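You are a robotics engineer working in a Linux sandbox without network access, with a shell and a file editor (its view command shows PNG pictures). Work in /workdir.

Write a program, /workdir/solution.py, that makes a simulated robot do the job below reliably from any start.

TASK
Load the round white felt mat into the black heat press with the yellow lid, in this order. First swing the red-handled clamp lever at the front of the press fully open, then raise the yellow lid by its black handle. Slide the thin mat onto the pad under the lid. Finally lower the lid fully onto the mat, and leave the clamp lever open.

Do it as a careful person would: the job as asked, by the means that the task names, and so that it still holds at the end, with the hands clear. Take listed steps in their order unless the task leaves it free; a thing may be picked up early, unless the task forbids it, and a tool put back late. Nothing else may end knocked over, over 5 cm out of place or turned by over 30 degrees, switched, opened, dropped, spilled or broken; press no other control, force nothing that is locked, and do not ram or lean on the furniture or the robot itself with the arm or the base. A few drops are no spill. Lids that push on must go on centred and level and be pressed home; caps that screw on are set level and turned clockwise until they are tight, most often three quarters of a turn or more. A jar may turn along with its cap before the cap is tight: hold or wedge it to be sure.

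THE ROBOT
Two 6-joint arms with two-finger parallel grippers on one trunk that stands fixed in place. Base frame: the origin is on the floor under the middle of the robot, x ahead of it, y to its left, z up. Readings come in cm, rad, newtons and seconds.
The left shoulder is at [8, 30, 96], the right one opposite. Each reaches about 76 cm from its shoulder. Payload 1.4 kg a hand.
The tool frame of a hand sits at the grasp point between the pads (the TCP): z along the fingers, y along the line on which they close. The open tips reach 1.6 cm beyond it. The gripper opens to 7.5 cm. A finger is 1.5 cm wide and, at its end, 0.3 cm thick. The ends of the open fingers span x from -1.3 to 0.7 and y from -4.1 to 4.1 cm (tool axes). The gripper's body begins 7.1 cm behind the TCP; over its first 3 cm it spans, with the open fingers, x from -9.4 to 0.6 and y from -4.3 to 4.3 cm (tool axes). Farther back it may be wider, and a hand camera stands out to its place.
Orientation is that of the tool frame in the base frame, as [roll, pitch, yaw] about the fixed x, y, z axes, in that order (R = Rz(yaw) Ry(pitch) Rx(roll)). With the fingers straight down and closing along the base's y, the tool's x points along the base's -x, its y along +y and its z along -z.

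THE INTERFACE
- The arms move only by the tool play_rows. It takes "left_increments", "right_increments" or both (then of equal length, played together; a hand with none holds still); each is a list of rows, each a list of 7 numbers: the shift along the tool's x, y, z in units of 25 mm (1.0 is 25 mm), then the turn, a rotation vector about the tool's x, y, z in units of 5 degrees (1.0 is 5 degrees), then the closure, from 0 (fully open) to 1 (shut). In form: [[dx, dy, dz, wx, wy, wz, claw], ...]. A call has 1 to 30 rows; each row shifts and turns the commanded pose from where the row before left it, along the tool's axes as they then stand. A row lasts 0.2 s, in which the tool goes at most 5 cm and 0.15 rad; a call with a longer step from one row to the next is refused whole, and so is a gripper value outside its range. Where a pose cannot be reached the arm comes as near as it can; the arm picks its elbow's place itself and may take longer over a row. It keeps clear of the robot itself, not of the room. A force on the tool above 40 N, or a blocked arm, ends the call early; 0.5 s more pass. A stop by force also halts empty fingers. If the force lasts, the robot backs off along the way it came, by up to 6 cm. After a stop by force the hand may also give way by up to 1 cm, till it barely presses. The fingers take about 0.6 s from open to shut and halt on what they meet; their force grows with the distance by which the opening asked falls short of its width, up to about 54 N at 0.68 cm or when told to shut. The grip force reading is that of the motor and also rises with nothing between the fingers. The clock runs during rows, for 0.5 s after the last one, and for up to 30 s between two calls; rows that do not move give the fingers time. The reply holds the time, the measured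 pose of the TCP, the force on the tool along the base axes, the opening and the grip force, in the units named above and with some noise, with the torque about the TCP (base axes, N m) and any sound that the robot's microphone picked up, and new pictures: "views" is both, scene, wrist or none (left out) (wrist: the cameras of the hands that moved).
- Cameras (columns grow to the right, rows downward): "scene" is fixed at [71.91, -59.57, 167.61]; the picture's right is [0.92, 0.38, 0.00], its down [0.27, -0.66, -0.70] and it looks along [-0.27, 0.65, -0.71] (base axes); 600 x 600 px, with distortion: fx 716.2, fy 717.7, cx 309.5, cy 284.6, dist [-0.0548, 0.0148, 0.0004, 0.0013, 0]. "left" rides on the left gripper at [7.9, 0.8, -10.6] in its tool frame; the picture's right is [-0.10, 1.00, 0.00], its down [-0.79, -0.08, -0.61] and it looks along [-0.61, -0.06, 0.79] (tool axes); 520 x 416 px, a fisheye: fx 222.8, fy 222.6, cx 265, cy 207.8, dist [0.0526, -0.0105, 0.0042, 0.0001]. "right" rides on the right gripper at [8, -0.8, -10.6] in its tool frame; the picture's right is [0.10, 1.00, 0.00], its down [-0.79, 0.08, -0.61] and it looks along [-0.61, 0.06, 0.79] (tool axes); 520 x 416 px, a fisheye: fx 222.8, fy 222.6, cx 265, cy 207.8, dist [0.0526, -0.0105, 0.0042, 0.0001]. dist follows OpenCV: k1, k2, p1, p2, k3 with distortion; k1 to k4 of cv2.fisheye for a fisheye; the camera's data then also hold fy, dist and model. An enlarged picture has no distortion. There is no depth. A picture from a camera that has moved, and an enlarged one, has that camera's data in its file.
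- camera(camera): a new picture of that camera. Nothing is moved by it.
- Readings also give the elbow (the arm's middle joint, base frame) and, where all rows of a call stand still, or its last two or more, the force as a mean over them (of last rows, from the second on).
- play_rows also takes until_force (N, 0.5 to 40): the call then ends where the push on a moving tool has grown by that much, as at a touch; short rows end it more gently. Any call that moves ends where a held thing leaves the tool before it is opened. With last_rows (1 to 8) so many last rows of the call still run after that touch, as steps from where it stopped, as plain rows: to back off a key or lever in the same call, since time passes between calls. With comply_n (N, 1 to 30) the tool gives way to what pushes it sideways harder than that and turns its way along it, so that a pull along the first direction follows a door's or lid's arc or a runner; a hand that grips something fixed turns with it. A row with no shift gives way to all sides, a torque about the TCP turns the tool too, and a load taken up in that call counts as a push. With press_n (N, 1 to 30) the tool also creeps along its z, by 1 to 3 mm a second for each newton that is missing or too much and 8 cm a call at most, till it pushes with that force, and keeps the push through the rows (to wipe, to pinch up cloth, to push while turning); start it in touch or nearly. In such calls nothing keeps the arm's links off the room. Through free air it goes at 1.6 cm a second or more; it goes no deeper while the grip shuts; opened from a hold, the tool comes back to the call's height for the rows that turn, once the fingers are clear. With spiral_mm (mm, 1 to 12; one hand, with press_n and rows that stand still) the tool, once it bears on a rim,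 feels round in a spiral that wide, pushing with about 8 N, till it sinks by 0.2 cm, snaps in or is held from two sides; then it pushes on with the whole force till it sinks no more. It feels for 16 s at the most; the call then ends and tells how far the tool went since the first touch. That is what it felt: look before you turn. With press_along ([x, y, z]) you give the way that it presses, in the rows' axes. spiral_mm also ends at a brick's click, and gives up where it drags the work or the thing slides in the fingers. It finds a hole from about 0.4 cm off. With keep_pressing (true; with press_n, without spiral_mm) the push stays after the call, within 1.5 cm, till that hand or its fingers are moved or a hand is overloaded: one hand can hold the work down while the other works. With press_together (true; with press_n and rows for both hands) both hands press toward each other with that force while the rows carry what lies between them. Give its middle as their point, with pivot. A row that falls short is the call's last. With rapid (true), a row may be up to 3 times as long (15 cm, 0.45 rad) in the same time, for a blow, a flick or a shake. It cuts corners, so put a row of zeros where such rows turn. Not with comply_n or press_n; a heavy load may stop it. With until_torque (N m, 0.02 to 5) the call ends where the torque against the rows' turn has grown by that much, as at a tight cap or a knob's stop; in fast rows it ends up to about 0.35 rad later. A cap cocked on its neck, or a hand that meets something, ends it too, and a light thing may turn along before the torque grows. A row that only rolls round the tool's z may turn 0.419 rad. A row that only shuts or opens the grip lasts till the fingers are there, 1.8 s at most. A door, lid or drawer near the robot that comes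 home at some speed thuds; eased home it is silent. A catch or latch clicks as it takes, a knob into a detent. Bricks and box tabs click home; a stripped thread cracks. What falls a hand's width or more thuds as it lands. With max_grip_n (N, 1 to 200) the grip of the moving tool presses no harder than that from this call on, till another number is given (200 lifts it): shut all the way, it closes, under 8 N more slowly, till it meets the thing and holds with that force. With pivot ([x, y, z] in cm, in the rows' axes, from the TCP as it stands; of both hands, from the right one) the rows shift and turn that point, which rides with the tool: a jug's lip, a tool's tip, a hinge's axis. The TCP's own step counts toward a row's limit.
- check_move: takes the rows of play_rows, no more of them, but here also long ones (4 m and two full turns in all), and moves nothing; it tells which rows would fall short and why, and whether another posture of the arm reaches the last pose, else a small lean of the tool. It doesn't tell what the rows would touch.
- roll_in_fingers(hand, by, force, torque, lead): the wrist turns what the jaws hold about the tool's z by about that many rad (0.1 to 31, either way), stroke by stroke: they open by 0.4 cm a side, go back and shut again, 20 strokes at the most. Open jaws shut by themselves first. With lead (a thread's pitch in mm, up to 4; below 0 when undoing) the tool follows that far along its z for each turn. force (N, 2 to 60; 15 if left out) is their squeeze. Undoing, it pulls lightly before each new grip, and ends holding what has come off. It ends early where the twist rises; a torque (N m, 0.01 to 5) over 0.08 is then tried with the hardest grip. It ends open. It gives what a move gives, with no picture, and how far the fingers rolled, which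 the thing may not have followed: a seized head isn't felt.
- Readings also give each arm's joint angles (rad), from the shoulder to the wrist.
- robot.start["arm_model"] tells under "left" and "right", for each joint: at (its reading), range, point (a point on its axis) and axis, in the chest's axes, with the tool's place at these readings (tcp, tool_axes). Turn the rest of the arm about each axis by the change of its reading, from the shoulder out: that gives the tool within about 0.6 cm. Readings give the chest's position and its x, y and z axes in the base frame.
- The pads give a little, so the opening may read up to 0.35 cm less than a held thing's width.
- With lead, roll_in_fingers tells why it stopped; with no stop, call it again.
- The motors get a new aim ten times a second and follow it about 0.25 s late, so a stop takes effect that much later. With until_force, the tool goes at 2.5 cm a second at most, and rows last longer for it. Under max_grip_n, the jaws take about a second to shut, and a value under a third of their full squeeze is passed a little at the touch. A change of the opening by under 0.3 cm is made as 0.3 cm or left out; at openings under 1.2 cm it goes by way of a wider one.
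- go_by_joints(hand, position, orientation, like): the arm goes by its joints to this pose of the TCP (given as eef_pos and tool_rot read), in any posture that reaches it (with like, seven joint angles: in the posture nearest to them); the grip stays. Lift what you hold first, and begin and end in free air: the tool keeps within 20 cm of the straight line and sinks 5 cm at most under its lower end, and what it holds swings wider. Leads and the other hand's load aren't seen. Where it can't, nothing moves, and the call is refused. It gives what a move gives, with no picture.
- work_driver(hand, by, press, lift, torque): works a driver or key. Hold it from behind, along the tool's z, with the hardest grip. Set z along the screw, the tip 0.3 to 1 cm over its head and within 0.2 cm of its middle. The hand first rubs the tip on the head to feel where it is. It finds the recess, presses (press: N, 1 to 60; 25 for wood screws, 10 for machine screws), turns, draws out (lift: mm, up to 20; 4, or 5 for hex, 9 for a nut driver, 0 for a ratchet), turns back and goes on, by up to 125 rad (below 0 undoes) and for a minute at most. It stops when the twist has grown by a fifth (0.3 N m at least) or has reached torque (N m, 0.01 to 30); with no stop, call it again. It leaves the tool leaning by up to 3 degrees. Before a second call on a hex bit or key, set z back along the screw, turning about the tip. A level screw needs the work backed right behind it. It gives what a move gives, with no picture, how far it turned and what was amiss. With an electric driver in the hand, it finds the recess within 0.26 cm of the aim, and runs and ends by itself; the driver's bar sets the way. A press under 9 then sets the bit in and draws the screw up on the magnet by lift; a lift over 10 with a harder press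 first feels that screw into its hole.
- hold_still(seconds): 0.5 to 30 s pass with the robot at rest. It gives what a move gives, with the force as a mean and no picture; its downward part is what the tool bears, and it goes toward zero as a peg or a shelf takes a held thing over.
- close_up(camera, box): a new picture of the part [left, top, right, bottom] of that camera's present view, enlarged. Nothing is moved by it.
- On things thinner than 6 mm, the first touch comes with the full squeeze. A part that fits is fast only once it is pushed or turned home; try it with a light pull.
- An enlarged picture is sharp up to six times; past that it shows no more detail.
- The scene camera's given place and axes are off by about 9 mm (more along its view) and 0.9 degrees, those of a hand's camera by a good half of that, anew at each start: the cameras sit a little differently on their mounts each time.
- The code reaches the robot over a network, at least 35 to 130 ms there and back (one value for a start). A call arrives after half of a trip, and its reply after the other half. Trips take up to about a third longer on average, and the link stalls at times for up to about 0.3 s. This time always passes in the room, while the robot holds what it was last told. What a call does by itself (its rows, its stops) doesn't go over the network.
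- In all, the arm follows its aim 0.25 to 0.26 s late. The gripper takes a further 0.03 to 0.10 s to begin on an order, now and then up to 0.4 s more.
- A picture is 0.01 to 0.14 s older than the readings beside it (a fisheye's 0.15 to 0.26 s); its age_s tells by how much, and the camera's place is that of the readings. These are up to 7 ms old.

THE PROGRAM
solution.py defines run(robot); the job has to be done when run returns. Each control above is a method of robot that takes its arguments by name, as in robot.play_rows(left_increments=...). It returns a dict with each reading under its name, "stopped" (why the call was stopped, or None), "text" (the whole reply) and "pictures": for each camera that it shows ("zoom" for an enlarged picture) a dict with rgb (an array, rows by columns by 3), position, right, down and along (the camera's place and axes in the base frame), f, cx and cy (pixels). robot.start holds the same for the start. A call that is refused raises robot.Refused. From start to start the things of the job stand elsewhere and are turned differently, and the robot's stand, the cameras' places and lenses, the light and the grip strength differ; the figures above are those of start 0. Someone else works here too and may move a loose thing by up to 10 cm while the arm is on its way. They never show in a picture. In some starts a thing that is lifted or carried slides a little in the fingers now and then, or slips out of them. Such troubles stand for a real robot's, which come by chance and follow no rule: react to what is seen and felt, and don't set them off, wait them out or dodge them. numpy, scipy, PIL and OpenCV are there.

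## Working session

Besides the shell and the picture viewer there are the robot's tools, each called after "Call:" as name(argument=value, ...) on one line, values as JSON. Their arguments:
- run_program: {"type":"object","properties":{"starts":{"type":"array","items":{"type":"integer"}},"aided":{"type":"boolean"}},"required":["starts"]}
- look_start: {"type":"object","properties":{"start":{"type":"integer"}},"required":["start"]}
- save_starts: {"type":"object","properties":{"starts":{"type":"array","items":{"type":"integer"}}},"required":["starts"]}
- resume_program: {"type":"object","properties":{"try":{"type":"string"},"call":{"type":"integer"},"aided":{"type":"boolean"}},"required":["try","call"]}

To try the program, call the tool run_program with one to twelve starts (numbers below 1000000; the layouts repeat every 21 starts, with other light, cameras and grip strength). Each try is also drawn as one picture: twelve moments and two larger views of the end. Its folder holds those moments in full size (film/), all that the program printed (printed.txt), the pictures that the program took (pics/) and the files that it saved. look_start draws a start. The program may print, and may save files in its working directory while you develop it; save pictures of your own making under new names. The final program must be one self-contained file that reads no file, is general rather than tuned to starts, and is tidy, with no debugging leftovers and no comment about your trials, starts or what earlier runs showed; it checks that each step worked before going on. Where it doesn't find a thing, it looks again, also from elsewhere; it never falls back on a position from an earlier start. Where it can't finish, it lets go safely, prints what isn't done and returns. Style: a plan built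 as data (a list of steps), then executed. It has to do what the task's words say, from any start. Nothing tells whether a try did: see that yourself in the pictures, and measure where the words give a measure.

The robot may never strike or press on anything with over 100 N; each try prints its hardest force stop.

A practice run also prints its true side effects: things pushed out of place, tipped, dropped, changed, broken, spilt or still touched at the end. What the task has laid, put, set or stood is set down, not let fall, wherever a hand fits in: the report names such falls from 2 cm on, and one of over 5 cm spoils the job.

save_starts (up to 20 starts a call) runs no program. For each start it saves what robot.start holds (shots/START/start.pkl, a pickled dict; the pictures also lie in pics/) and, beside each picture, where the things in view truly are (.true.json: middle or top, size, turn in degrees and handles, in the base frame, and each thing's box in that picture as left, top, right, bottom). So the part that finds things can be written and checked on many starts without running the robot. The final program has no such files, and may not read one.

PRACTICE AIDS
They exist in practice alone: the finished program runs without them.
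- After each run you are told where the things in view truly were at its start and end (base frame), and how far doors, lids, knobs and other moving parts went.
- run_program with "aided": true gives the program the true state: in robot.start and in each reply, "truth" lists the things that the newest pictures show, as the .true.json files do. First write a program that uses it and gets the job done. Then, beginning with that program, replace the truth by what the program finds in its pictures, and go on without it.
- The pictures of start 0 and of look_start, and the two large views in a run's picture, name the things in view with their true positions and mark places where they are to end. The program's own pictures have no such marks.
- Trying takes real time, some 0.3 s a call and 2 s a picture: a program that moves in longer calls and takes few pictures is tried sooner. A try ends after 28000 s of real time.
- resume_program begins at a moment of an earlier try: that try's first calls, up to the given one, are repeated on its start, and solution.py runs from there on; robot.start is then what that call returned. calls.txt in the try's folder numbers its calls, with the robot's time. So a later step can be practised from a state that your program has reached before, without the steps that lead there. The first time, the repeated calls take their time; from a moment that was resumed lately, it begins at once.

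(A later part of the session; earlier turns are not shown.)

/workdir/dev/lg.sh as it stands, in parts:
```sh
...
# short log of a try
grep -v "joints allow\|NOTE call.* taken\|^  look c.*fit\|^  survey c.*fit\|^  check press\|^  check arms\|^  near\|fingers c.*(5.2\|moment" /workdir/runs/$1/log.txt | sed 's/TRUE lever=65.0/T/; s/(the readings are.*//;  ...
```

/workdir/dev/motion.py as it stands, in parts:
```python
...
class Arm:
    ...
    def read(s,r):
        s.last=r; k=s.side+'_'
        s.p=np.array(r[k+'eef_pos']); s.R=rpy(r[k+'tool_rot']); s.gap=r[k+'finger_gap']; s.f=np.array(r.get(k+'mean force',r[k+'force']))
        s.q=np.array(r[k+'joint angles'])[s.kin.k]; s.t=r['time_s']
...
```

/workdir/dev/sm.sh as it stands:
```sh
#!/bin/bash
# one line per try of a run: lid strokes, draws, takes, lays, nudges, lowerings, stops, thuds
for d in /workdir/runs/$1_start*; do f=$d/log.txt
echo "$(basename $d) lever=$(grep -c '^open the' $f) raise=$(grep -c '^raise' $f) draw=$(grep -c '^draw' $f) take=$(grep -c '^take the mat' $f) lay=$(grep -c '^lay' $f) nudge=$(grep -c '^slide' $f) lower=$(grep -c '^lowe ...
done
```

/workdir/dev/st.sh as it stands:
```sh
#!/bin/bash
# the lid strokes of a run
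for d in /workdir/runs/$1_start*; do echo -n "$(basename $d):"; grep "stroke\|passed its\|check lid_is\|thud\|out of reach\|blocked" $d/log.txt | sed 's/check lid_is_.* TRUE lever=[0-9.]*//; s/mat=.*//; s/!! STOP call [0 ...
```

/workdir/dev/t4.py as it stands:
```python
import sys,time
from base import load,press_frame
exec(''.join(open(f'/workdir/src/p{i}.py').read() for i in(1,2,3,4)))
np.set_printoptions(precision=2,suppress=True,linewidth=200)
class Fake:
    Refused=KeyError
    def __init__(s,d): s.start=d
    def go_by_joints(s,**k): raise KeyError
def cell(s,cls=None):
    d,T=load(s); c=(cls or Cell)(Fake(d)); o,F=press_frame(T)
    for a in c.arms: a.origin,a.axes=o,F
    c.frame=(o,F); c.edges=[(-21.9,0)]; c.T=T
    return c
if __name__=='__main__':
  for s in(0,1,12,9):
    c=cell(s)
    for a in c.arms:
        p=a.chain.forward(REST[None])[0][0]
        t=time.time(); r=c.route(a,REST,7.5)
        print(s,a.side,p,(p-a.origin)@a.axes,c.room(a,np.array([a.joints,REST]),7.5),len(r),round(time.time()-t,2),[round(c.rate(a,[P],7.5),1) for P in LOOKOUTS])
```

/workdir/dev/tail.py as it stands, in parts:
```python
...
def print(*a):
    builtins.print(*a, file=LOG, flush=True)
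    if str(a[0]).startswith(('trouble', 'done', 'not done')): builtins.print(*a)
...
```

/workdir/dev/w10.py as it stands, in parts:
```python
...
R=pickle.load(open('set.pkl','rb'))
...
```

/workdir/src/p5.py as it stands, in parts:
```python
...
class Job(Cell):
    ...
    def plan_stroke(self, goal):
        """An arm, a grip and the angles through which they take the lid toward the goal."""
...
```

Call:
run_program(starts=[41,42,43,44,45,46,51,52,54,57], aided=true)

```text
start 41: the program ran to its end; ended at 299 s after 201 calls; force stops 0; side effects: none; picture: runs/048_start41/film.png
truly, at the start (base frame, cm): heat press clamp lever middle [60.5, -14.4, 95.8], turned to -0.0 degrees (shut 0.0, open 65.0); heat press lid middle [70.7, -4.3, 89.9], turned to -0.0 degrees (shut 0.0, open 65.0); felt slipmat middle [43.3, 5.1, 80.1], turned 36.0 degrees; board wiper middle [37.5, 23.3, 81.5], turned 135.0 degrees; heat press temperature knob middle [63.3, -18.0, 83.7], turned to -0.0 degrees (shut -135.0, open 135.0); desk fan speed dial middle [57.6, 25.1, 84.7], turned to 0.0 degrees (shut 0.0, open 120.0); sprung clamp tongue middle [61.9, -13.1, 90.0], slid to 0.22 (shut 0.0, open 0.5); desk fan middle [62.6, 30.0, 99.9], turned -45.0 degrees; desk fan vanes middle [59.6, 27.1, 106.5], turned to 0.0 degrees (shut 0.0, open 180.0); fan cord middle [67.1, 45.6, 83.8]; fan plug middle [68.5, 50.1, 97.0], turned -45.0 degrees; heat press middle [72.8, -2.1, 88.0], turned -45.0 degrees
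truly, at the end (base frame, cm): heat press clamp lever middle [55.5, -19.4, 89.3], turned to 65.0 degrees (shut 0.0, open 65.0); heat press lid middle [70.7, -4.3, 89.9], turned to 0.1 degrees (shut 0.0, open 65.0); felt slipmat middle [69.8, -4.3, 87.3], turned 18.0 degrees; heat press pad top [70.7, -4.2, 87.2], turned -45.0 degrees; board wiper middle [37.5, 23.3, 81.5], turned 135.0 degrees; desk fan vanes middle [59.6, 27.1, 106.5], turned to 0.0 degrees (shut 0.0, open 180.0); desk fan speed dial middle [57.6, 25.1, 84.7], turned to 0.0 degrees (shut 0.0, open 120.0); desk fan middle [62.6, 30.0, 99.9], turned -45.0 degrees; sprung clamp tongue middle [61.8, -13.1, 90.3], slid to -0.0 (shut 0.0, open 0.5); heat press temperature knob middle [63.3, -18.0, 83.7], turned to 0.0 degrees (shut -135.0, open 135.0)
truly, parts that move: heat press clamp lever turns from 0 (shut) to 65 (open) degrees: -0 at the start, -0 to 65 on the way, 65 at the end; heat press lid turns from 0 (shut) to 65 (open) degrees: -0 at the start, -0 to 55.5 on the way, 0.1 at the end; heat press temperature knob turns from -135 (shut) to 135 (open) degrees: -0 at the start, -0 to -0 on the way, 0 at the end; desk fan speed dial turns from 0 (shut) to 120 (open) degrees: 0 at the start, 0 to 0 on the way, 0 at the end; sprung clamp tongue slides from 0 (shut) to 5 (open) mm: 2.2 at the start, -0 to 2.2 on the way, -0 at the end; desk fan vanes turns from 0 (shut) to 180 (open) degrees: 0 at the start, 0 to 0 on the way, 0 at the end; heat press switch turns from -18 (shut) to 18 (open) degrees: -18 at the start, -18 to -18 on the way, -18 at the end
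done: the mat lies on the pad, the lid is down and the clamp lever is open

start 42: the program ran to its end; ended at 316 s after 216 calls; force stops 1, the hardest at 40 N; side effects: none; picture: runs/048_start42/film.png
truly, at the start (base frame, cm): heat press clamp lever middle [57.0, -18.0, 95.8], turned to -0.0 degrees (shut 0.0, open 65.0); heat press lid middle [67.1, -7.8, 89.9], turned to -0.0 degrees (shut 0.0, open 65.0); felt slipmat middle [44.0, 5.7, 80.1], turned -127.0 degrees; board wiper middle [33.9, 19.8, 81.5], turned 135.0 degrees; heat press temperature knob middle [59.8, -21.5, 83.7], turned to -0.0 degrees (shut -135.0, open 135.0); sprung clamp tongue middle [58.3, -16.6, 90.0], slid to 0.22 (shut 0.0, open 0.5); heat press switch middle [63.2, -25.2, 83.1], turned to -18.0 degrees (shut -18.0, open 18.0); desk fan speed dial middle [54.1, 21.5, 84.7], turned to 0.0 degrees (shut 0.0, open 120.0); desk fan middle [59.0, 26.5, 99.9], turned -45.0 degrees; desk fan vanes middle [56.1, 23.6, 106.5], turned to 0.0 degrees (shut 0.0, open 180.0); fan cord middle [63.6, 42.1, 83.8]; fan plug middle [64.9, 46.5, 97.0], turned -45.0 degrees; heat press middle [69.3, -5.7, 88.0], turned -45.0 degrees
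truly, at the end (base frame, cm): heat press clamp lever middle [52.0, -23.0, 89.3], turned to 65.0 degrees (shut 0.0, open 65.0); heat press lid middle [67.1, -7.8, 90.0], turned to 0.2 degrees (shut 0.0, open 65.0); felt slipmat middle [66.9, -7.6, 87.4], turned -155.0 degrees; heat press pad top [67.2, -7.8, 87.2], turned -45.0 degrees; board wiper middle [33.9, 19.8, 81.5], turned 135.0 degrees; desk fan vanes middle [56.1, 23.6, 106.5], turned to 0.0 degrees (shut 0.0, open 180.0); desk fan speed dial middle [54.1, 21.5, 84.7], turned to 0.0 degrees (shut 0.0, open 120.0); desk fan middle [59.0, 26.5, 99.9], turned -45.0 degrees; sprung clamp tongue middle [58.3, -16.6, 90.3], slid to -0.0 (shut 0.0, open 0.5); heat press temperature knob middle [59.8, -21.5, 83.7], turned to 0.0 degrees (shut -135.0, open 135.0); heat press switch middle [63.2, -25.2, 83.1], turned to -18.0 degrees (shut -18.0, open 18.0); fan cord middle [63.6, 42.1, 83.8]
truly, parts that move: heat press clamp lever turns from 0 (shut) to 65 (open) degrees: -0 at the start, -0 to 65 on the way, 65 at the end; heat press lid turns from 0 (shut) to 65 (open) degrees: -0 at the start, -0 to 56 on the way, 0.2 at the end; heat press temperature knob turns from -135 (shut) to 135 (open) degrees: -0 at the start, -0 to -0 on the way, 0 at the end; sprung clamp tongue slides from 0 (shut) to 5 (open) mm: 2.2 at the start, -0 to 2.2 on the way, -0 at the end; heat press switch turns from -18 (shut) to 18 (open) degrees: -18 at the start, -18 to -18 on the way, -18 at the end; desk fan speed dial turns from 0 (shut) to 120 (open) degrees: 0 at the start, 0 to 0 on the way, 0 at the end; desk fan vanes turns from 0 (shut) to 180 (open) degrees: 0 at the start, 0 to 0 on the way, 0 at the end
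done: the mat lies on the pad, the lid is down and the clamp lever is open

start 43: the program ran to its end; ended at 330 s after 223 calls; force stops 1, the hardest at 40 N; side effects: none; picture: runs/048_start43/film.png
truly, at the start (base frame, cm): heat press clamp lever middle [60.5, -14.4, 95.8], turned to -0.0 degrees (shut 0.0, open 65.0); heat press lid middle [70.7, -4.3, 89.9], turned to -0.0 degrees (shut 0.0, open 65.0); felt slipmat middle [46.4, 4.7, 80.1], turned -46.0 degrees; board wiper middle [37.5, 23.3, 81.5], turned 135.0 degrees; heat press temperature knob middle [63.3, -18.0, 83.7], turned to -0.0 degrees (shut -135.0, open 135.0); desk fan speed dial middle [57.6, 25.1, 84.7], turned to 0.0 degrees (shut 0.0, open 120.0); sprung clamp tongue middle [61.9, -13.1, 90.0], slid to 0.22 (shut 0.0, open 0.5); heat press switch middle [66.7, -21.7, 83.1], turned to -18.0 degrees (shut -18.0, open 18.0); desk fan middle [62.6, 30.0, 99.9], turned -45.0 degrees; desk fan vanes middle [59.6, 27.1, 106.5], turned to 0.0 degrees (shut 0.0, open 180.0); fan cord middle [67.1, 45.6, 83.8]; fan plug middle [68.5, 50.1, 97.0], turned -45.0 degrees; heat press middle [72.8, -2.1, 88.0], turned -45.0 degrees
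truly, at the end (base frame, cm): heat press clamp lever middle [55.5, -19.4, 89.3], turned to 65.0 degrees (shut 0.0, open 65.0); heat press lid middle [70.7, -4.3, 90.0], turned to 0.3 degrees (shut 0.0, open 65.0); felt slipmat middle [70.6, -3.7, 87.4], turned -69.0 degrees; heat press pad top [70.7, -4.2, 87.2], turned -45.0 degrees; board wiper middle [37.5, 23.3, 81.5], turned 135.0 degrees; desk fan vanes middle [59.6, 27.1, 106.5], turned to 0.0 degrees (shut 0.0, open 180.0); desk fan speed dial middle [57.6, 25.1, 84.7], turned to 0.0 degrees (shut 0.0, open 120.0); desk fan middle [62.6, 30.0, 99.9], turned -45.0 degrees; sprung clamp tongue middle [61.8, -13.1, 90.4], slid to -0.0 (shut 0.0, open 0.5); heat press temperature knob middle [63.3, -18.0, 83.7], turned to 0.0 degrees (shut -135.0, open 135.0)
truly, parts that move: heat press clamp lever turns from 0 (shut) to 65 (open) degrees: -0 at the start, -0 to 65 on the way, 65 at the end; heat press lid turns from 0 (shut) to 65 (open) degrees: -0 at the start, -0 to 55.3 on the way, 0.3 at the end; heat press temperature knob turns from -135 (shut) to 135 (open) degrees: -0 at the start, -0 to -0 on the way, 0 at the end; desk fan speed dial turns from 0 (shut) to 120 (open) degrees: 0 at the start, 0 to 0 on the way, 0 at the end; sprung clamp tongue slides from 0 (shut) to 5 (open) mm: 2.2 at the start, -0 to 2.2 on the way, -0 at the end; heat press switch turns from -18 (shut) to 18 (open) degrees: -18 at the start, -18 to -18 on the way, -18 at the end; desk fan vanes turns from 0 (shut) to 180 (open) degrees: 0 at the start, 0 to 0 on the way, 0 at the end
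trouble: the mat is no longer where it was
done: the mat lies on the pad, the lid is down and the clamp lever is open

start 44: the program ran to its end; ended at 291 s after 194 calls; force stops 0; side effects: none; picture: runs/048_start44/film.png
truly, at the start (base frame, cm): heat press clamp lever middle [37.6, -53.0, 95.8], turned to -0.0 degrees (shut 0.0, open 65.0); heat press lid middle [51.9, -53.0, 89.9], turned to -0.0 degrees (shut 0.0, open 65.0); felt slipmat middle [40.3, -28.5, 80.1], turned -179.0 degrees; heat press switch middle [36.8, -62.5, 83.1], turned to -18.0 degrees (shut -18.0, open 18.0); heat press temperature knob middle [37.0, -57.5, 83.7], turned to -0.0 degrees (shut -135.0, open 135.0); sprung clamp tongue middle [39.5, -53.0, 90.0], slid to 0.22 (shut 0.0, open 0.5); side plate middle [54.0, 57.8, 92.0], turned 90.0 degrees; heat press middle [55.0, -53.0, 88.0], turned -90.0 degrees; board wiper middle [48.0, -10.0, 81.5], turned 90.0 degrees; top tea unit drawer middle [54.9, 67.5, 78.7], slid to 0.0 (shut 0.0, open 47.5); guitar tuner button middle [33.5, -100.2, 99.1], slid to -0.0 (shut 0.0, open 0.3)
truly, at the end (base frame, cm): heat press clamp lever middle [30.5, -53.0, 89.3], turned to 65.0 degrees (shut 0.0, open 65.0); heat press lid middle [51.9, -53.0, 90.0], turned to 0.2 degrees (shut 0.0, open 65.0); felt slipmat middle [51.9, -52.7, 87.4], turned 156.0 degrees; sponge middle [32.0, 54.8, 92.6]; sprung clamp tongue middle [39.5, -53.0, 90.3], slid to -0.0 (shut 0.0, open 0.5); heat press temperature knob middle [37.0, -57.5, 83.7], turned to 0.0 degrees (shut -135.0, open 135.0); board wiper middle [48.0, -10.0, 81.5], turned 90.0 degrees; side plate middle [54.0, 57.8, 92.0], turned 90.0 degrees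; desk fan vanes middle [66.3, -23.0, 106.5], turned to 0.0 degrees (shut 0.0, open 180.0); heat press middle [55.0, -53.0, 88.0], turned -90.0 degrees; desk fan speed dial middle [63.5, -23.0, 84.7], turned to 0.0 degrees (shut 0.0, open 120.0)
truly, parts that move: heat press clamp lever turns from 0 (shut) to 65 (open) degrees: -0 at the start, -0 to 65 on the way, 65 at the end; heat press lid turns from 0 (shut) to 65 (open) degrees: -0 at the start, -0 to 57 on the way, 0.2 at the end; heat press switch turns from -18 (shut) to 18 (open) degrees: -18 at the start, -18 to -18 on the way, -18 at the end; heat press temperature knob turns from -135 (shut) to 135 (open) degrees: -0 at the start, -0 to -0 on the way, 0 at the end; sprung clamp tongue slides from 0 (shut) to 5 (open) mm: 2.2 at the start, -0 to 2.2 on the way, -0 at the end; top tea unit drawer slides from 0 (shut) to 475 (open) mm: 0 at the start, 0 to 0 on the way, 0 at the end; guitar tuner button slides from 0 (shut) to 3 (open) mm: -0 at the start, -0 to -0 on the way, -0 at the end; desk fan vanes turns from 0 (shut) to 180 (open) degrees: 0 at the start, 0 to 0 on the way, 0 at the end
done: the mat lies on the pad, the lid is down and the clamp lever is open

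start 45: the program ran to its end; ended at 293 s after 201 calls; force stops 0; side effects: none; picture: runs/048_start45/film.png
truly, at the start (base frame, cm): heat press clamp lever middle [60.5, -14.4, 95.8], turned to -0.0 degrees (shut 0.0, open 65.0); heat press lid middle [70.7, -4.3, 89.9], turned to -0.0 degrees (shut 0.0, open 65.0); felt slipmat middle [46.0, 7.4, 80.1], turned 52.0 degrees; board wiper middle [37.5, 23.3, 81.5], turned 135.0 degrees; heat press temperature knob middle [63.3, -18.0, 83.7], turned to -0.0 degrees (shut -135.0, open 135.0); desk fan speed dial middle [57.6, 25.1, 84.7], turned to 0.0 degrees (shut 0.0, open 120.0); sprung clamp tongue middle [61.9, -13.1, 90.0], slid to 0.22 (shut 0.0, open 0.5); heat press switch middle [66.7, -21.7, 83.1], turned to -18.0 degrees (shut -18.0, open 18.0); desk fan middle [62.6, 30.0, 99.9], turned -45.0 degrees; desk fan vanes middle [59.6, 27.1, 106.5], turned to 0.0 degrees (shut 0.0, open 180.0); fan cord middle [67.1, 45.6, 83.8]; fan plug middle [68.5, 50.1, 97.0], turned -45.0 degrees; heat press middle [72.8, -2.1, 88.0], turned -45.0 degrees
truly, at the end (base frame, cm): heat press clamp lever middle [55.5, -19.4, 89.3], turned to 65.0 degrees (shut 0.0, open 65.0); heat press lid middle [70.7, -4.3, 90.0], turned to 0.2 degrees (shut 0.0, open 65.0); felt slipmat middle [70.5, -4.0, 87.4], turned 29.0 degrees; heat press pad top [70.7, -4.2, 87.2], turned -45.0 degrees; board wiper middle [37.5, 23.3, 81.5], turned 135.0 degrees; desk fan vanes middle [59.6, 27.1, 106.5], turned to 0.0 degrees (shut 0.0, open 180.0); desk fan speed dial middle [57.6, 25.1, 84.7], turned to 0.0 degrees (shut 0.0, open 120.0); desk fan middle [62.6, 30.0, 99.9], turned -45.0 degrees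; sprung clamp tongue middle [61.8, -13.1, 90.3], slid to -0.0 (shut 0.0, open 0.5); heat press temperature knob middle [63.3, -18.0, 83.7], turned to 0.0 degrees (shut -135.0, open 135.0)
truly, parts that move: heat press clamp lever turns from 0 (shut) to 65 (open) degrees: -0 at the start, -0 to 65 on the way, 65 at the end; heat press lid turns from 0 (shut) to 65 (open) degrees: -0 at the start, -0 to 54.1 on the way, 0.2 at the end; heat press temperature knob turns from -135 (shut) to 135 (open) degrees: -0 at the start, -0 to -0 on the way, 0 at the end; desk fan speed dial turns from 0 (shut) to 120 (open) degrees: 0 at the start, 0 to 0 on the way, 0 at the end; sprung clamp tongue slides from 0 (shut) to 5 (open) mm: 2.2 at the start, -0 to 2.2 on the way, -0 at the end; heat press switch turns from -18 (shut) to 18 (open) degrees: -18 at the start, -18 to -18 on the way, -18 at the end; desk fan vanes turns from 0 (shut) to 180 (open) degrees: 0 at the start, 0 to 0 on the way, 0 at the end
done: the mat lies on the pad, the lid is down and the clamp lever is open

start 46: the program ran to its end; ended at 300 s after 201 calls; force stops 0; side effects: none; picture: runs/048_start46/film.png
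truly, at the start (base frame, cm): heat press clamp lever middle [57.0, -18.0, 95.8], turned to -0.0 degrees (shut 0.0, open 65.0); heat press lid middle [67.1, -7.8, 89.9], turned to -0.0 degrees (shut 0.0, open 65.0); felt slipmat middle [45.0, 3.7, 80.1], turned -37.0 degrees; board wiper middle [33.9, 19.8, 81.5], turned 135.0 degrees; heat press temperature knob middle [59.8, -21.5, 83.7], turned to -0.0 degrees (shut -135.0, open 135.0); sprung clamp tongue middle [58.3, -16.6, 90.0], slid to 0.22 (shut 0.0, open 0.5); desk fan speed dial middle [54.1, 21.6, 84.7], turned to 0.0 degrees (shut 0.0, open 120.0); desk fan middle [59.0, 26.5, 99.9], turned -45.0 degrees; desk fan vanes middle [56.1, 23.6, 106.5], turned to -0.1 degrees (shut 0.0, open 180.0); fan cord middle [63.6, 42.1, 83.8]; fan plug middle [64.9, 46.5, 97.0], turned -45.0 degrees; heat press middle [69.3, -5.7, 88.0], turned -45.0 degrees
truly, at the end (base frame, cm): heat press clamp lever middle [52.0, -23.0, 89.3], turned to 65.0 degrees (shut 0.0, open 65.0); heat press lid middle [67.1, -7.8, 90.0], turned to 0.2 degrees (shut 0.0, open 65.0); felt slipmat middle [66.8, -7.0, 87.4], turned -65.0 degrees; heat press pad top [67.2, -7.8, 87.2], turned -45.0 degrees; board wiper middle [33.9, 19.8, 81.5], turned 135.0 degrees; desk fan vanes middle [56.1, 23.6, 106.5], turned to -0.1 degrees (shut 0.0, open 180.0); desk fan speed dial middle [54.1, 21.6, 84.7], turned to 0.0 degrees (shut 0.0, open 120.0); desk fan middle [59.0, 26.5, 99.9], turned -45.0 degrees; sprung clamp tongue middle [58.3, -16.6, 90.3], slid to -0.0 (shut 0.0, open 0.5); heat press temperature knob middle [59.8, -21.5, 83.7], turned to 0.0 degrees (shut -135.0, open 135.0); heat press switch middle [63.2, -25.2, 83.1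], turned to -18.0 degrees (shut -18.0, open 18.0); fan plug middle [64.9, 46.5, 97.0], turned -45.0 degrees; fan cord middle [63.6, 42.1, 83.8]
truly, parts that move: heat press clamp lever turns from 0 (shut) to 65 (open) degrees: -0 at the start, -0 to 65 on the way, 65 at the end; heat press lid turns from 0 (shut) to 65 (open) degrees: -0 at the start, -0 to 56 on the way, 0.2 at the end; heat press temperature knob turns from -135 (shut) to 135 (open) degrees: -0 at the start, -0 to -0 on the way, 0 at the end; sprung clamp tongue slides from 0 (shut) to 5 (open) mm: 2.2 at the start, -0 to 2.2 on the way, -0 at the end; desk fan speed dial turns from 0 (shut) to 120 (open) degrees: 0 at the start, 0 to 0 on the way, 0 at the end; desk fan vanes turns from 0 (shut) to 180 (open) degrees: -0.1 at the start, -0.1 to -0.1 on the way, -0.1 at the end; heat press switch turns from -18 (shut) to 18 (open) degrees: -18 at the start, -18 to -18 on the way, -18 at the end
done: the mat lies on the pad, the lid is down and the clamp lever is open

start 51: the program ran to its end; ended at 248 s after 175 calls; force stops 0; side effects: none; picture: runs/048_start51/film.png
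truly, at the start (base frame, cm): heat press clamp lever middle [37.6, -53.0, 95.8], turned to -0.0 degrees (shut 0.0, open 65.0); heat press lid middle [51.9, -53.0, 89.9], turned to -0.0 degrees (shut 0.0, open 65.0); felt slipmat middle [49.1, -27.2, 80.1], turned 89.0 degrees; heat press switch middle [36.8, -62.5, 83.1], turned to -18.0 degrees (shut -18.0, open 18.0); heat press temperature knob middle [37.0, -57.5, 83.7], turned to -0.0 degrees (shut -135.0, open 135.0); sprung clamp tongue middle [39.5, -53.0, 90.0], slid to 0.22 (shut 0.0, open 0.5); side plate middle [54.0, 57.8, 92.0], turned 90.0 degrees; heat press middle [55.0, -53.0, 88.0], turned -90.0 degrees; board wiper middle [48.0, -10.0, 81.5], turned 90.0 degrees; top tea unit drawer middle [54.9, 67.5, 78.7], slid to 0.0 (shut 0.0, open 47.5); guitar tuner button middle [33.5, -100.2, 99.1], slid to -0.0 (shut 0.0, open 0.3); side plate middle [75.0, 57.8, 92.0], turned 90.0 degrees
truly, at the end (base frame, cm): heat press clamp lever middle [30.5, -53.0, 89.3], turned to 65.0 degrees (shut 0.0, open 65.0); heat press lid middle [51.9, -53.0, 90.0], turned to 0.2 degrees (shut 0.0, open 65.0); felt slipmat middle [52.0, -52.7, 87.3], turned 67.0 degrees; sponge middle [32.0, 54.8, 92.6]; sprung clamp tongue middle [39.5, -53.0, 90.3], slid to -0.0 (shut 0.0, open 0.5); heat press temperature knob middle [37.0, -57.5, 83.7], turned to 0.0 degrees (shut -135.0, open 135.0); board wiper middle [48.0, -10.0, 81.5], turned 90.0 degrees; side plate middle [54.0, 57.8, 92.0], turned 90.0 degrees; desk fan vanes middle [66.3, -23.0, 106.5], turned to 0.0 degrees (shut 0.0, open 180.0); heat press middle [55.0, -53.0, 88.0], turned -90.0 degrees; desk fan speed dial middle [63.5, -23.0, 84.7], turned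 to 0.0 degrees (shut 0.0, open 120.0)
truly, parts that move: heat press clamp lever turns from 0 (shut) to 65 (open) degrees: -0 at the start, -0 to 65 on the way, 65 at the end; heat press lid turns from 0 (shut) to 65 (open) degrees: -0 at the start, -0 to 54.7 on the way, 0.2 at the end; heat press switch turns from -18 (shut) to 18 (open) degrees: -18 at the start, -18 to -18 on the way, -18 at the end; heat press temperature knob turns from -135 (shut) to 135 (open) degrees: -0 at the start, -0 to -0 on the way, 0 at the end; sprung clamp tongue slides from 0 (shut) to 5 (open) mm: 2.2 at the start, -0 to 2.2 on the way, -0 at the end; top tea unit drawer slides from 0 (shut) to 475 (open) mm: 0 at the start, 0 to 0 on the way, 0 at the end; guitar tuner button slides from 0 (shut) to 3 (open) mm: -0 at the start, -0 to -0 on the way, -0 at the end; desk fan vanes turns from 0 (shut) to 180 (open) degrees: 0 at the start, 0 to 0 on the way, 0 at the end
done: the mat lies on the pad, the lid is down and the clamp lever is open

start 52: the program ran to its end; ended at 265 s after 186 calls; force stops 0; side effects: none; picture: runs/048_start52/film.png
truly, at the start (base frame, cm): heat press clamp lever middle [37.6, -53.0, 95.8], turned to -0.0 degrees (shut 0.0, open 65.0); heat press lid middle [51.9, -53.0, 89.9], turned to -0.0 degrees (shut 0.0, open 65.0); felt slipmat middle [41.3, -29.0, 80.1], turned -175.0 degrees; heat press switch middle [36.8, -62.5, 83.1], turned to -18.0 degrees (shut -18.0, open 18.0); heat press temperature knob middle [37.0, -57.5, 83.7], turned to -0.0 degrees (shut -135.0, open 135.0); sprung clamp tongue middle [39.5, -53.0, 90.0], slid to 0.22 (shut 0.0, open 0.5); side plate middle [54.0, 57.8, 92.0],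 turned 90.0 degrees; heat press middle [55.0, -53.0, 88.0], turned -90.0 degrees; board wiper middle [48.0, -10.0, 81.5], turned 90.0 degrees; top tea unit drawer middle [54.9, 67.5, 78.7], slid to 0.0 (shut 0.0, open 47.5); guitar tuner button middle [33.5, -100.2, 99.1], slid to -0.0 (shut 0.0, open 0.3)
truly, at the end (base frame, cm): heat press clamp lever middle [30.5, -53.0, 89.3], turned to 65.0 degrees (shut 0.0, open 65.0); heat press lid middle [51.9, -53.0, 90.0], turned to 0.3 degrees (shut 0.0, open 65.0); felt slipmat middle [52.3, -52.2, 87.4], turned 157.0 degrees; sponge middle [32.0, 54.8, 92.6]; sprung clamp tongue middle [39.5, -53.0, 90.4], slid to -0.0 (shut 0.0, open 0.5); heat press temperature knob middle [37.0, -57.5, 83.7], turned to -0.0 degrees (shut -135.0, open 135.0); board wiper middle [48.0, -10.0, 81.5], turned 90.0 degrees; side plate middle [54.0, 57.8, 92.0], turned 90.0 degrees; desk fan speed dial middle [63.5, -23.0, 84.7], turned to 0.0 degrees (shut 0.0, open 120.0); heat press middle [55.0, -53.0, 88.0], turned -90.0 degrees; desk fan vanes middle [66.3, -23.0, 106.5], turned to 0.0 degrees (shut 0.0, open 180.0)
truly, parts that move: heat press clamp lever turns from 0 (shut) to 65 (open) degrees: -0 at the start, -0 to 65 on the way, 65 at the end; heat press lid turns from 0 (shut) to 65 (open) degrees: -0 at the start, -0 to 55.4 on the way, 0.3 at the end; heat press switch turns from -18 (shut) to 18 (open) degrees: -18 at the start, -18 to -18 on the way, -18 at the end; heat press temperature knob turns from -135 (shut) to 135 (open) degrees: -0 at the start, -0 to -0 on the way, -0 at the end; sprung clamp tongue slides from 0 (shut) to 5 (open) mm: 2.2 at the start, -0 to 2.2 on the way, -0 at the end; top tea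 unit drawer slides from 0 (shut) to 475 (open) mm: 0 at the start, 0 to 0 on the way, 0 at the end; guitar tuner button slides from 0 (shut) to 3 (open) mm: -0 at the start, -0 to -0 on the way, -0 at the end; desk fan vanes turns from 0 (shut) to 180 (open) degrees: 0 at the start, 0 to 0 on the way, 0 at the end
done: the mat lies on the pad, the lid is down and the clamp lever is open

start 54: the program ran to its end; ended at 287 s after 207 calls; force stops 0; side effects: none; picture: runs/048_start54/film.png
truly, at the start (base frame, cm): heat press clamp lever middle [57.0, -10.9, 95.8], turned to -0.0 degrees (shut 0.0, open 65.0); heat press lid middle [67.1, -0.8, 89.9], turned to -0.0 degrees (shut 0.0, open 65.0); felt slipmat middle [41.0, 8.2, 80.1], turned -117.0 degrees; heat press pad top [67.2, -0.7, 87.2], turned -45.0 degrees; board wiper middle [33.9, 26.9, 81.5], turned 135.0 degrees; desk fan speed dial middle [54.1, 28.6, 84.7], turned to 0.0 degrees (shut 0.0, open 120.0); heat press temperature knob middle [59.8, -14.5, 83.7], turned to -0.0 degrees (shut -135.0, open 135.0); heat press switch middle [63.2, -18.2, 83.1], turned to -18.0 degrees (shut -18.0, open 18.0); sprung clamp tongue middle [58.3, -9.6, 90.0], slid to 0.22 (shut 0.0, open 0.5); desk fan middle [59.0, 33.6, 99.9], turned -45.0 degrees; desk fan vanes middle [56.1, 30.6, 106.5], turned to 0.0 degrees (shut 0.0, open 180.0); fan cord middle [63.6, 49.1, 83.8]; fan plug middle [64.9, 53.6, 97.0], turned -45.0 degrees; heat press middle [69.3, 1.4, 88.0], turned -45.0 degrees
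truly, at the end (base frame, cm): heat press clamp lever middle [52.0, -15.9, 89.3], turned to 65.0 degrees (shut 0.0, open 65.0); heat press lid middle [67.1, -0.8, 89.9], turned to 0.1 degrees (shut 0.0, open 65.0); felt slipmat middle [66.7, -0.7, 87.3], turned -146.0 degrees; heat press pad top [67.2, -0.7, 87.2], turned -45.0 degrees; board wiper middle [33.9, 26.9, 81.5], turned 135.0 degrees; desk fan vanes middle [56.1, 30.6, 106.5], turned to 0.0 degrees (shut 0.0, open 180.0); desk fan speed dial middle [54.1, 28.6, 84.7], turned to 0.0 degrees (shut 0.0, open 120.0); desk fan middle [59.0, 33.6, 99.9], turned -45.0 degrees; sprung clamp tongue middle [58.3, -9.6, 90.3], slid to -0.0 (shut 0.0, open 0.5); heat press temperature knob middle [59.8, -14.5, 83.7], turned to 0.0 degrees (shut -135.0, open 135.0); heat press switch middle [63.2, -18.2, 83.1], turned to -18.0 degrees (shut -18.0, open 18.0)
truly, parts that move: heat press clamp lever turns from 0 (shut) to 65 (open) degrees: -0 at the start, -0 to 65 on the way, 65 at the end; heat press lid turns from 0 (shut) to 65 (open) degrees: -0 at the start, -0 to 53.8 on the way, 0.1 at the end; desk fan speed dial turns from 0 (shut) to 120 (open) degrees: 0 at the start, 0 to 0 on the way, 0 at the end; heat press temperature knob turns from -135 (shut) to 135 (open) degrees: -0 at the start, -0 to -0 on the way, 0 at the end; heat press switch turns from -18 (shut) to 18 (open) degrees: -18 at the start, -18 to -18 on the way, -18 at the end; sprung clamp tongue slides from 0 (shut) to 5 (open) mm: 2.2 at the start, -0 to 2.2 on the way, -0 at the end; desk fan vanes turns from 0 (shut) to 180 (open) degrees: 0 at the start, 0 to 0 on the way, 0 at the end
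trouble: the mat is no longer where it was
done: the mat lies on the pad, the lid is down and the clamp lever is open

start 57: the program ran to its end; ended at 268 s after 194 calls; force stops 0; side effects: none; picture: runs/048_start57/film.png
truly, at the start (base frame, cm): heat press clamp lever middle [37.6, -53.0, 95.8], turned to -0.0 degrees (shut 0.0, open 65.0); heat press lid middle [51.9, -53.0, 89.9], turned to -0.0 degrees (shut 0.0, open 65.0); felt slipmat middle [47.6, -27.7, 80.1], turned -8.0 degrees; heat press switch middle [36.8, -62.5, 83.1], turned to -18.0 degrees (shut -18.0, open 18.0); heat press temperature knob middle [37.0, -57.5, 83.7], turned to -0.0 degrees (shut -135.0, open 135.0); sprung clamp tongue middle [39.5, -53.0, 90.0], slid to 0.22 (shut 0.0, open 0.5); side plate middle [54.0, 57.8, 92.0], turned 90.0 degrees; heat press middle [55.0, -53.0, 88.0], turned -90.0 degrees; top tea unit drawer middle [54.9, 67.5, 78.7], slid to 0.0 (shut 0.0, open 47.5); board wiper middle [48.0, -10.0, 81.5], turned 90.0 degrees; guitar tuner button middle [33.5, -100.2, 99.1], slid to -0.0 (shut 0.0, open 0.3); side plate middle [75.0, 57.8, 92.0], turned 90.0 degrees
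truly, at the end (base frame, cm): heat press clamp lever middle [30.5, -53.0, 89.3], turned to 65.0 degrees (shut 0.0, open 65.0); heat press lid middle [51.9, -53.0, 89.9], turned to 0.1 degrees (shut 0.0, open 65.0); felt slipmat middle [51.7, -52.8, 87.3], turned -29.0 degrees; sponge middle [32.0, 54.8, 92.6]; sprung clamp tongue middle [39.5, -53.0, 90.3], slid to -0.0 (shut 0.0, open 0.5); heat press temperature knob middle [37.0, -57.5, 83.7], turned to 0.0 degrees (shut -135.0, open 135.0); board wiper middle [48.0, -10.0, 81.5], turned 90.0 degrees; side plate middle [54.0, 57.8, 92.0], turned 90.0 degrees; heat press middle [55.0, -53.0, 88.0], turned -90.0 degrees; desk fan speed dial middle [63.5, -23.0, 84.7], turned to 0.0 degrees (shut 0.0, open 120.0); desk fan vanes middle [66.3, -23.0, 106.5], turned to 0.0 degrees (shut 0.0, open 180.0)
truly, parts that move: heat press clamp lever turns from 0 (shut) to 65 (open) degrees: -0 at the start, -0 to 65 on the way, 65 at the end; heat press lid turns from 0 (shut) to 65 (open) degrees: -0 at the start, -0 to 55.6 on the way, 0.1 at the end; heat press switch turns from -18 (shut) to 18 (open) degrees: -18 at the start, -18 to -18 on the way, -18 at the end; heat press temperature knob turns from -135 (shut) to 135 (open) degrees: -0 at the start, -0 to -0 on the way, 0 at the end; sprung clamp tongue slides from 0 (shut) to 5 (open) mm: 2.2 at the start, -0 to 2.2 on the way, -0 at the end; top tea unit drawer slides from 0 (shut) to 475 (open) mm: 0 at the start, 0 to 0 on the way, 0 at the end; guitar tuner button slides from 0 (shut) to 3 (open) mm: -0 at the start, -0 to -0 on the way, -0 at the end; desk fan speed dial turns from 0 (shut) to 120 (open) degrees: 0 at the start, 0 to 0 on the way, 0 at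 the end
trouble: the right arm met something
done: the mat lies on the pad, the lid is down and the clamp lever is open
```

```bash
cd /workdir; dev/sm.sh 048 | sed 's/lever=65.0//g' | cut -c1-200; dev/st.sh 048; grep -c leant runs/048*/log.txt | tr '\n' ' '
```

```text
048_start41 lever=1 raise=3 draw=1 take=1 lay=1 nudge=2 lower=1 force=0 slip=0 reach=0 thud=0 nofit=0 up=  lid=55.4  end=  lid=0.1 mat=[-0.7  0.6  7.3]
048_start42 lever=1 raise=3 draw=2 take=1 lay=1 nudge=2 lower=1 force=1 slip=0 reach=0 thud=0 nofit=0 up=  lid=55.9  end=  lid=0.2 mat=[-0.   0.4  7.4]
048_start43 lever=1 raise=3 draw=2 take=1 lay=1 nudge=2 lower=1 force=1 slip=1 reach=0 thud=0 nofit=0 up=  lid=55.3  end=  lid=0.3 mat=[0.3 0.4 7.4]
048_start44 lever=1 raise=2 draw=1 take=1 lay=1 nudge=2 lower=2 force=0 slip=0 reach=0 thud=0 nofit=1 up=  lid=57.0  end=  lid=0.2 mat=[-0.1  0.3  7.4]
048_start45 lever=1 raise=3 draw=1 take=1 lay=1 nudge=2 lower=1 force=0 slip=0 reach=0 thud=0 nofit=2 up=  lid=54.0  end=  lid=0.2 mat=[0.  0.3 7.4]
048_start46 lever=1 raise=3 draw=1 take=1 lay=1 nudge=2 lower=1 force=0 slip=0 reach=0 thud=1 nofit=2 up=  lid=55.9  end=  lid=0.2 mat=[0.3 0.8 7.4]
048_start51 lever=1 raise=2 draw=1 take=1 lay=1 nudge=2 lower=2 force=0 slip=0 reach=0 thud=0 nofit=0 up=  lid=54.7  end=  lid=0.2 mat=[0.  0.3 7.3]
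048_start52 lever=1 raise=2 draw=1 take=1 lay=1 nudge=3 lower=2 force=0 slip=0 reach=0 thud=0 nofit=3 up=  lid=55.3  end=  lid=0.3 mat=[0.3 0.8 7.4]
048_start54 lever=1 raise=2 draw=2 take=1 lay=1 nudge=2 lower=1 force=0 slip=0 reach=0 thud=0 nofit=0 up=  lid=53.8  end=  lid=0.1 mat=[-0.3  0.4  7.3]
048_start57 lever=1 raise=2 draw=2 take=1 lay=1 nudge=2 lower=2 force=0 slip=0 reach=1 thud=0 nofit=1 up=  lid=55.6  end=  lid=0.1 mat=[-0.3  0.2  7.3]
048_start41: -0.0 | r (-60,0) [ 0.06 29.03] 25.9 | l (-68,-10) [25.26 58. ] BLOCK25 50.4 | l (-68,-10) [49.83 58. ] BLOCK13 55.4 55.0 | l (-75,-10) [54.39 0. ] BLOCK11 0.1 
048_start42: -0.0 | r (-60,0) [ 0. 38.67] STOP22 33.0 | l (-60,-10) [32.71 58. ] BLOCK21 50.0 | l (-60,-10) [49.64 58. ] BLOCK13 55.9 55.4 | l (-68,0) [55.1 0. ] BLOCK10 0.2 
048_start43: -0.0 | r (-68,-10) [ 0. 33.83] STOP20 22.8 | l (-60,-10) [23.11 58. ] BLOCK26 49.3 | l (-60,-10) [49.89 58. ] BLOCK13 55.3 54.7 | l (-68,-10) [55.34 0. ] BLOCK10 0.3 
048_start44: -0.0 | r (-68,0) [ 0. 53.17] 52.1 | r (-60,-10) [51.26 58. ] 57.0 56.5 | r (-60,-10) [56.59 9.82] 8.3 | r (-60,0) [7.5 0. ] 0.2 
048_start45: -0.0 | r (-68,0) [ 0. 29.] 26.6 | l (-68,-10) [26.85 58. ] BLOCK24 50.5 | l (-68,-10) [50.79 58. ] BLOCK12 54.0 53.7 | l (-75,-10) [54.2 0. ] BLOCK11 0.2 
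048_start46: -0.0 | r (-60,0) [ 0. 38.67] 33.5 | l (-60,-10) [33.13 58. ] BLOCK21 49.3 | l (-60,-10) [48.1 58. ] BLOCK13 55.9 55.5 | l (-60,0) [55.15 0. ] THUD 0.2 
048_start51: -0.0 | r (-60,0) [ 0. 53.17] 49.0 | r (-60,-10) [48.9 58. ] 54.7 54.2 | r (-60,0) [54.25 0.85] 1.9 | r (-60,0) [1.51 0. ] 0.2 
048_start52: -0.0 | r (-60,4) [ 0. 50.75] 47.6 | r (-60,-10) [47.31 58. ] 55.3 54.7 | r (-60,0) [54.03 0.38] 0.6 | r (-60,0) [0.16 0. ] 0.3 
048_start54: -0.0 | r (-60,0) [ 0. 31.42] 27.8 | l (-60,0) [28.2 58. ] 53.8 53.3 | l (-60,0) [53.25 0. ] 0.1 
048_start57: -0.0 | r (-60,4) [ 0. 53.17] 50.7 | r (-60,-10) [49.86 58. ] 55.6 55.1 | r (-52,-10) [54.84 9.52] REACH 8.4 | r (-60,4) [8.18 0. ] 0.1 
runs/048_start41/log.txt:0 runs/048_start42/log.txt:0 runs/048_start43/log.txt:0 runs/048_start44/log.txt:0 runs/048_start45/log.txt:0 runs/048_start46/log.txt:0 runs/048_start51/log.txt:0 runs/048_start52/log.txt:0 runs/048_start54/log.txt:0 runs/048_start57/log.txt:0 
```

```bash
cd /workdir; grep -B3 -A4 "left the tool" runs/048_start43/log.txt | cut -c1-200; grep -B3 -A3 "thud" runs/048_start46/log.txt | cut -c1-200; grep -B3 -A3 "out of reach" runs/048_start57/log.txt | cut -c1-220;  for s in 43 54; do grep -B2 -A1 "no longer" runs/048_start$s/log.txt | cut -c1-150; done
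```

```text
  near [-17.07  23.59   0.3 ] TRUE lever=65.0 lid=55.3 mat=[-17.   23.4   0.1] tilt=0
  near [-17.1   23.76   0.3 ] TRUE lever=65.0 lid=55.3 mat=[-17.   23.4   0.1] tilt=0
  fingers c130 (0, 12.0) gap 3.25 at [-23.47  26.58   0.72]
   !! STOP call 131 stopped in row 6 (right hand): the held thing left the tool; the commanded pose is now the measured one
  fingers c133 (0, 12.0) gap 1.62 at [-22.04  26.55   4.83]
  fingers c135 (0,) gap 0.21 at [-16.77  26.8   12.63]
  -> c135 t=212.1 Fmax=6 lid=55.9 held=[-2.  0.  8.]
lay the mat on the pad
  look c185 l [ 1.7 10.4 32.5](-72,24) fit 0.80 0.75 0.00 lid 55.0 lever 65.0 org [66.1 -8.  82.7] tw [-2.9  4.7 -1.3]
  survey c186 None
  fingers c192 (0,) gap 2.11 at [ 2.77  5.88 30.7 ]
   !! NOTE call 194 heard: thud
  fingers c197 (5.2,) gap 5.18 at [-8.46  6.7  13.71]
  -> c198 t=291.4 Fmax=21 lid=0.0 held=None
  survey c199 fit 0.80 0.84 0.78 lid -0.0 lever 65.8
  survey c160 fit 0.53 0.49 0.53 lid 54.9 lever 65.1
  fingers c166 (0,) gap 2.16 at [ 2.9   6.41 30.76]
  fingers c170 (5.2,) gap 5.17 at [-7.95  6.53 17.49]
   !! NOTE call 171 right hand out of reach, approached as far as the arm can: row 4 (row 4: joint 4 at its end (1 is at the shoulder); short by 1.3 cm and 0.017 rad)
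trouble: the right arm met something
  check lower_lid False lid=8.6 lever=65.0 TRUE lever=65.0 lid=8.4 mat=[-0.3  0.2  7.3] tilt=0
  survey c175 fit 0.63 0.74 0.15 lid 8.2 lever 56.0
  look c86 l [-13.5  23.4   8.6](1,67) fit 0.88 0.50 0.00 lid 55.6 lever 65.0 org [71.1 -4.1 80.2] tw [-1.8 -0.4  2.5]
  near [-10.92  23.65   0.3 ] TRUE lever=65.0 lid=55.3 mat=[-10.9  23.5   0.1] tilt=0
trouble: the mat is no longer where it was
  check draw_mat_to_edge False lid=55.9 lever=65.0 TRUE lever=65.0 lid=55.3 mat=[-1.4 24.5  0.1] tilt=0
  look c71 l [-14.9  25.    9.5](1,67) fit 0.86 0.50 0.00 lid 53.5 lever 63.2 org [67.3 -1.3 80.3] tw [-3.   1.8 -1.9]
  near [-12.14  24.82   0.3 ] TRUE lever=65.0 lid=53.8 mat=[-12.2  24.8   0.1] tilt=0
trouble: the mat is no longer where it was
  check draw_mat_to_edge False lid=53.7 lever=63.2 TRUE lever=65.0 lid=53.8 mat=[-6.9 25.5  0.1] tilt=0
```

```bash
cd /workdir/dev; cat > x8.py <<'E'
from t4 import *
exec(open('/workdir/src/p5.py').read())
def att(R):
    z = R[:, 2]; return '(%d,%d)' % (round(np.degrees(np.arctan2(z[1], z[0]))), round(np.degrees(-np.arcsin(z[2]))))
for s in (0,1,12,9):
    c=cell(s,Job); c.lever=65; out=[]
    for lid,goal in ((50,65),(55,65),(59,65),(60,0),(62,0),(65,0)):
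        c.lid=lid
        try:
            arm,g,ang=c.plan_stroke(goal); out.append('%d->%s%s %.0f'%(lid,arm.side[0],att(g[1]),ang[-1]))
        except Trouble as t: out.append('%d none'%lid)
    print(s,' | '.join(out))
E
python3 x8.py
```

```text
0 50->l(-60,-15) 65 | 55->l(-60,-15) 65 | 59->l(-60,-15) 65 | 60->l(-60,-10) 7 | 62->l(-60,-10) 7 | 65->l(-60,-15) 11
1 50->l(-60,-15) 59 | 55->l(-60,-15) 60 | 59->l(-60,-15) 60 | 60->l(-60,-15) 10 | 62 none | 65 none
12 50->l(-60,-15) 65 | 55->l(-60,-15) 65 | 59->l(-60,-15) 65 | 60->l(-60,0) 0 | 62->l(-60,-10) 7 | 65->l(-60,-15) 11
9 50->r(-60,-15) 65 | 55->r(-60,-15) 65 | 59->r(-60,-15) 65 | 60->r(-45,-10) 8 | 62->r(-60,-10) 13 | 65->r(-60,-15) 19
```

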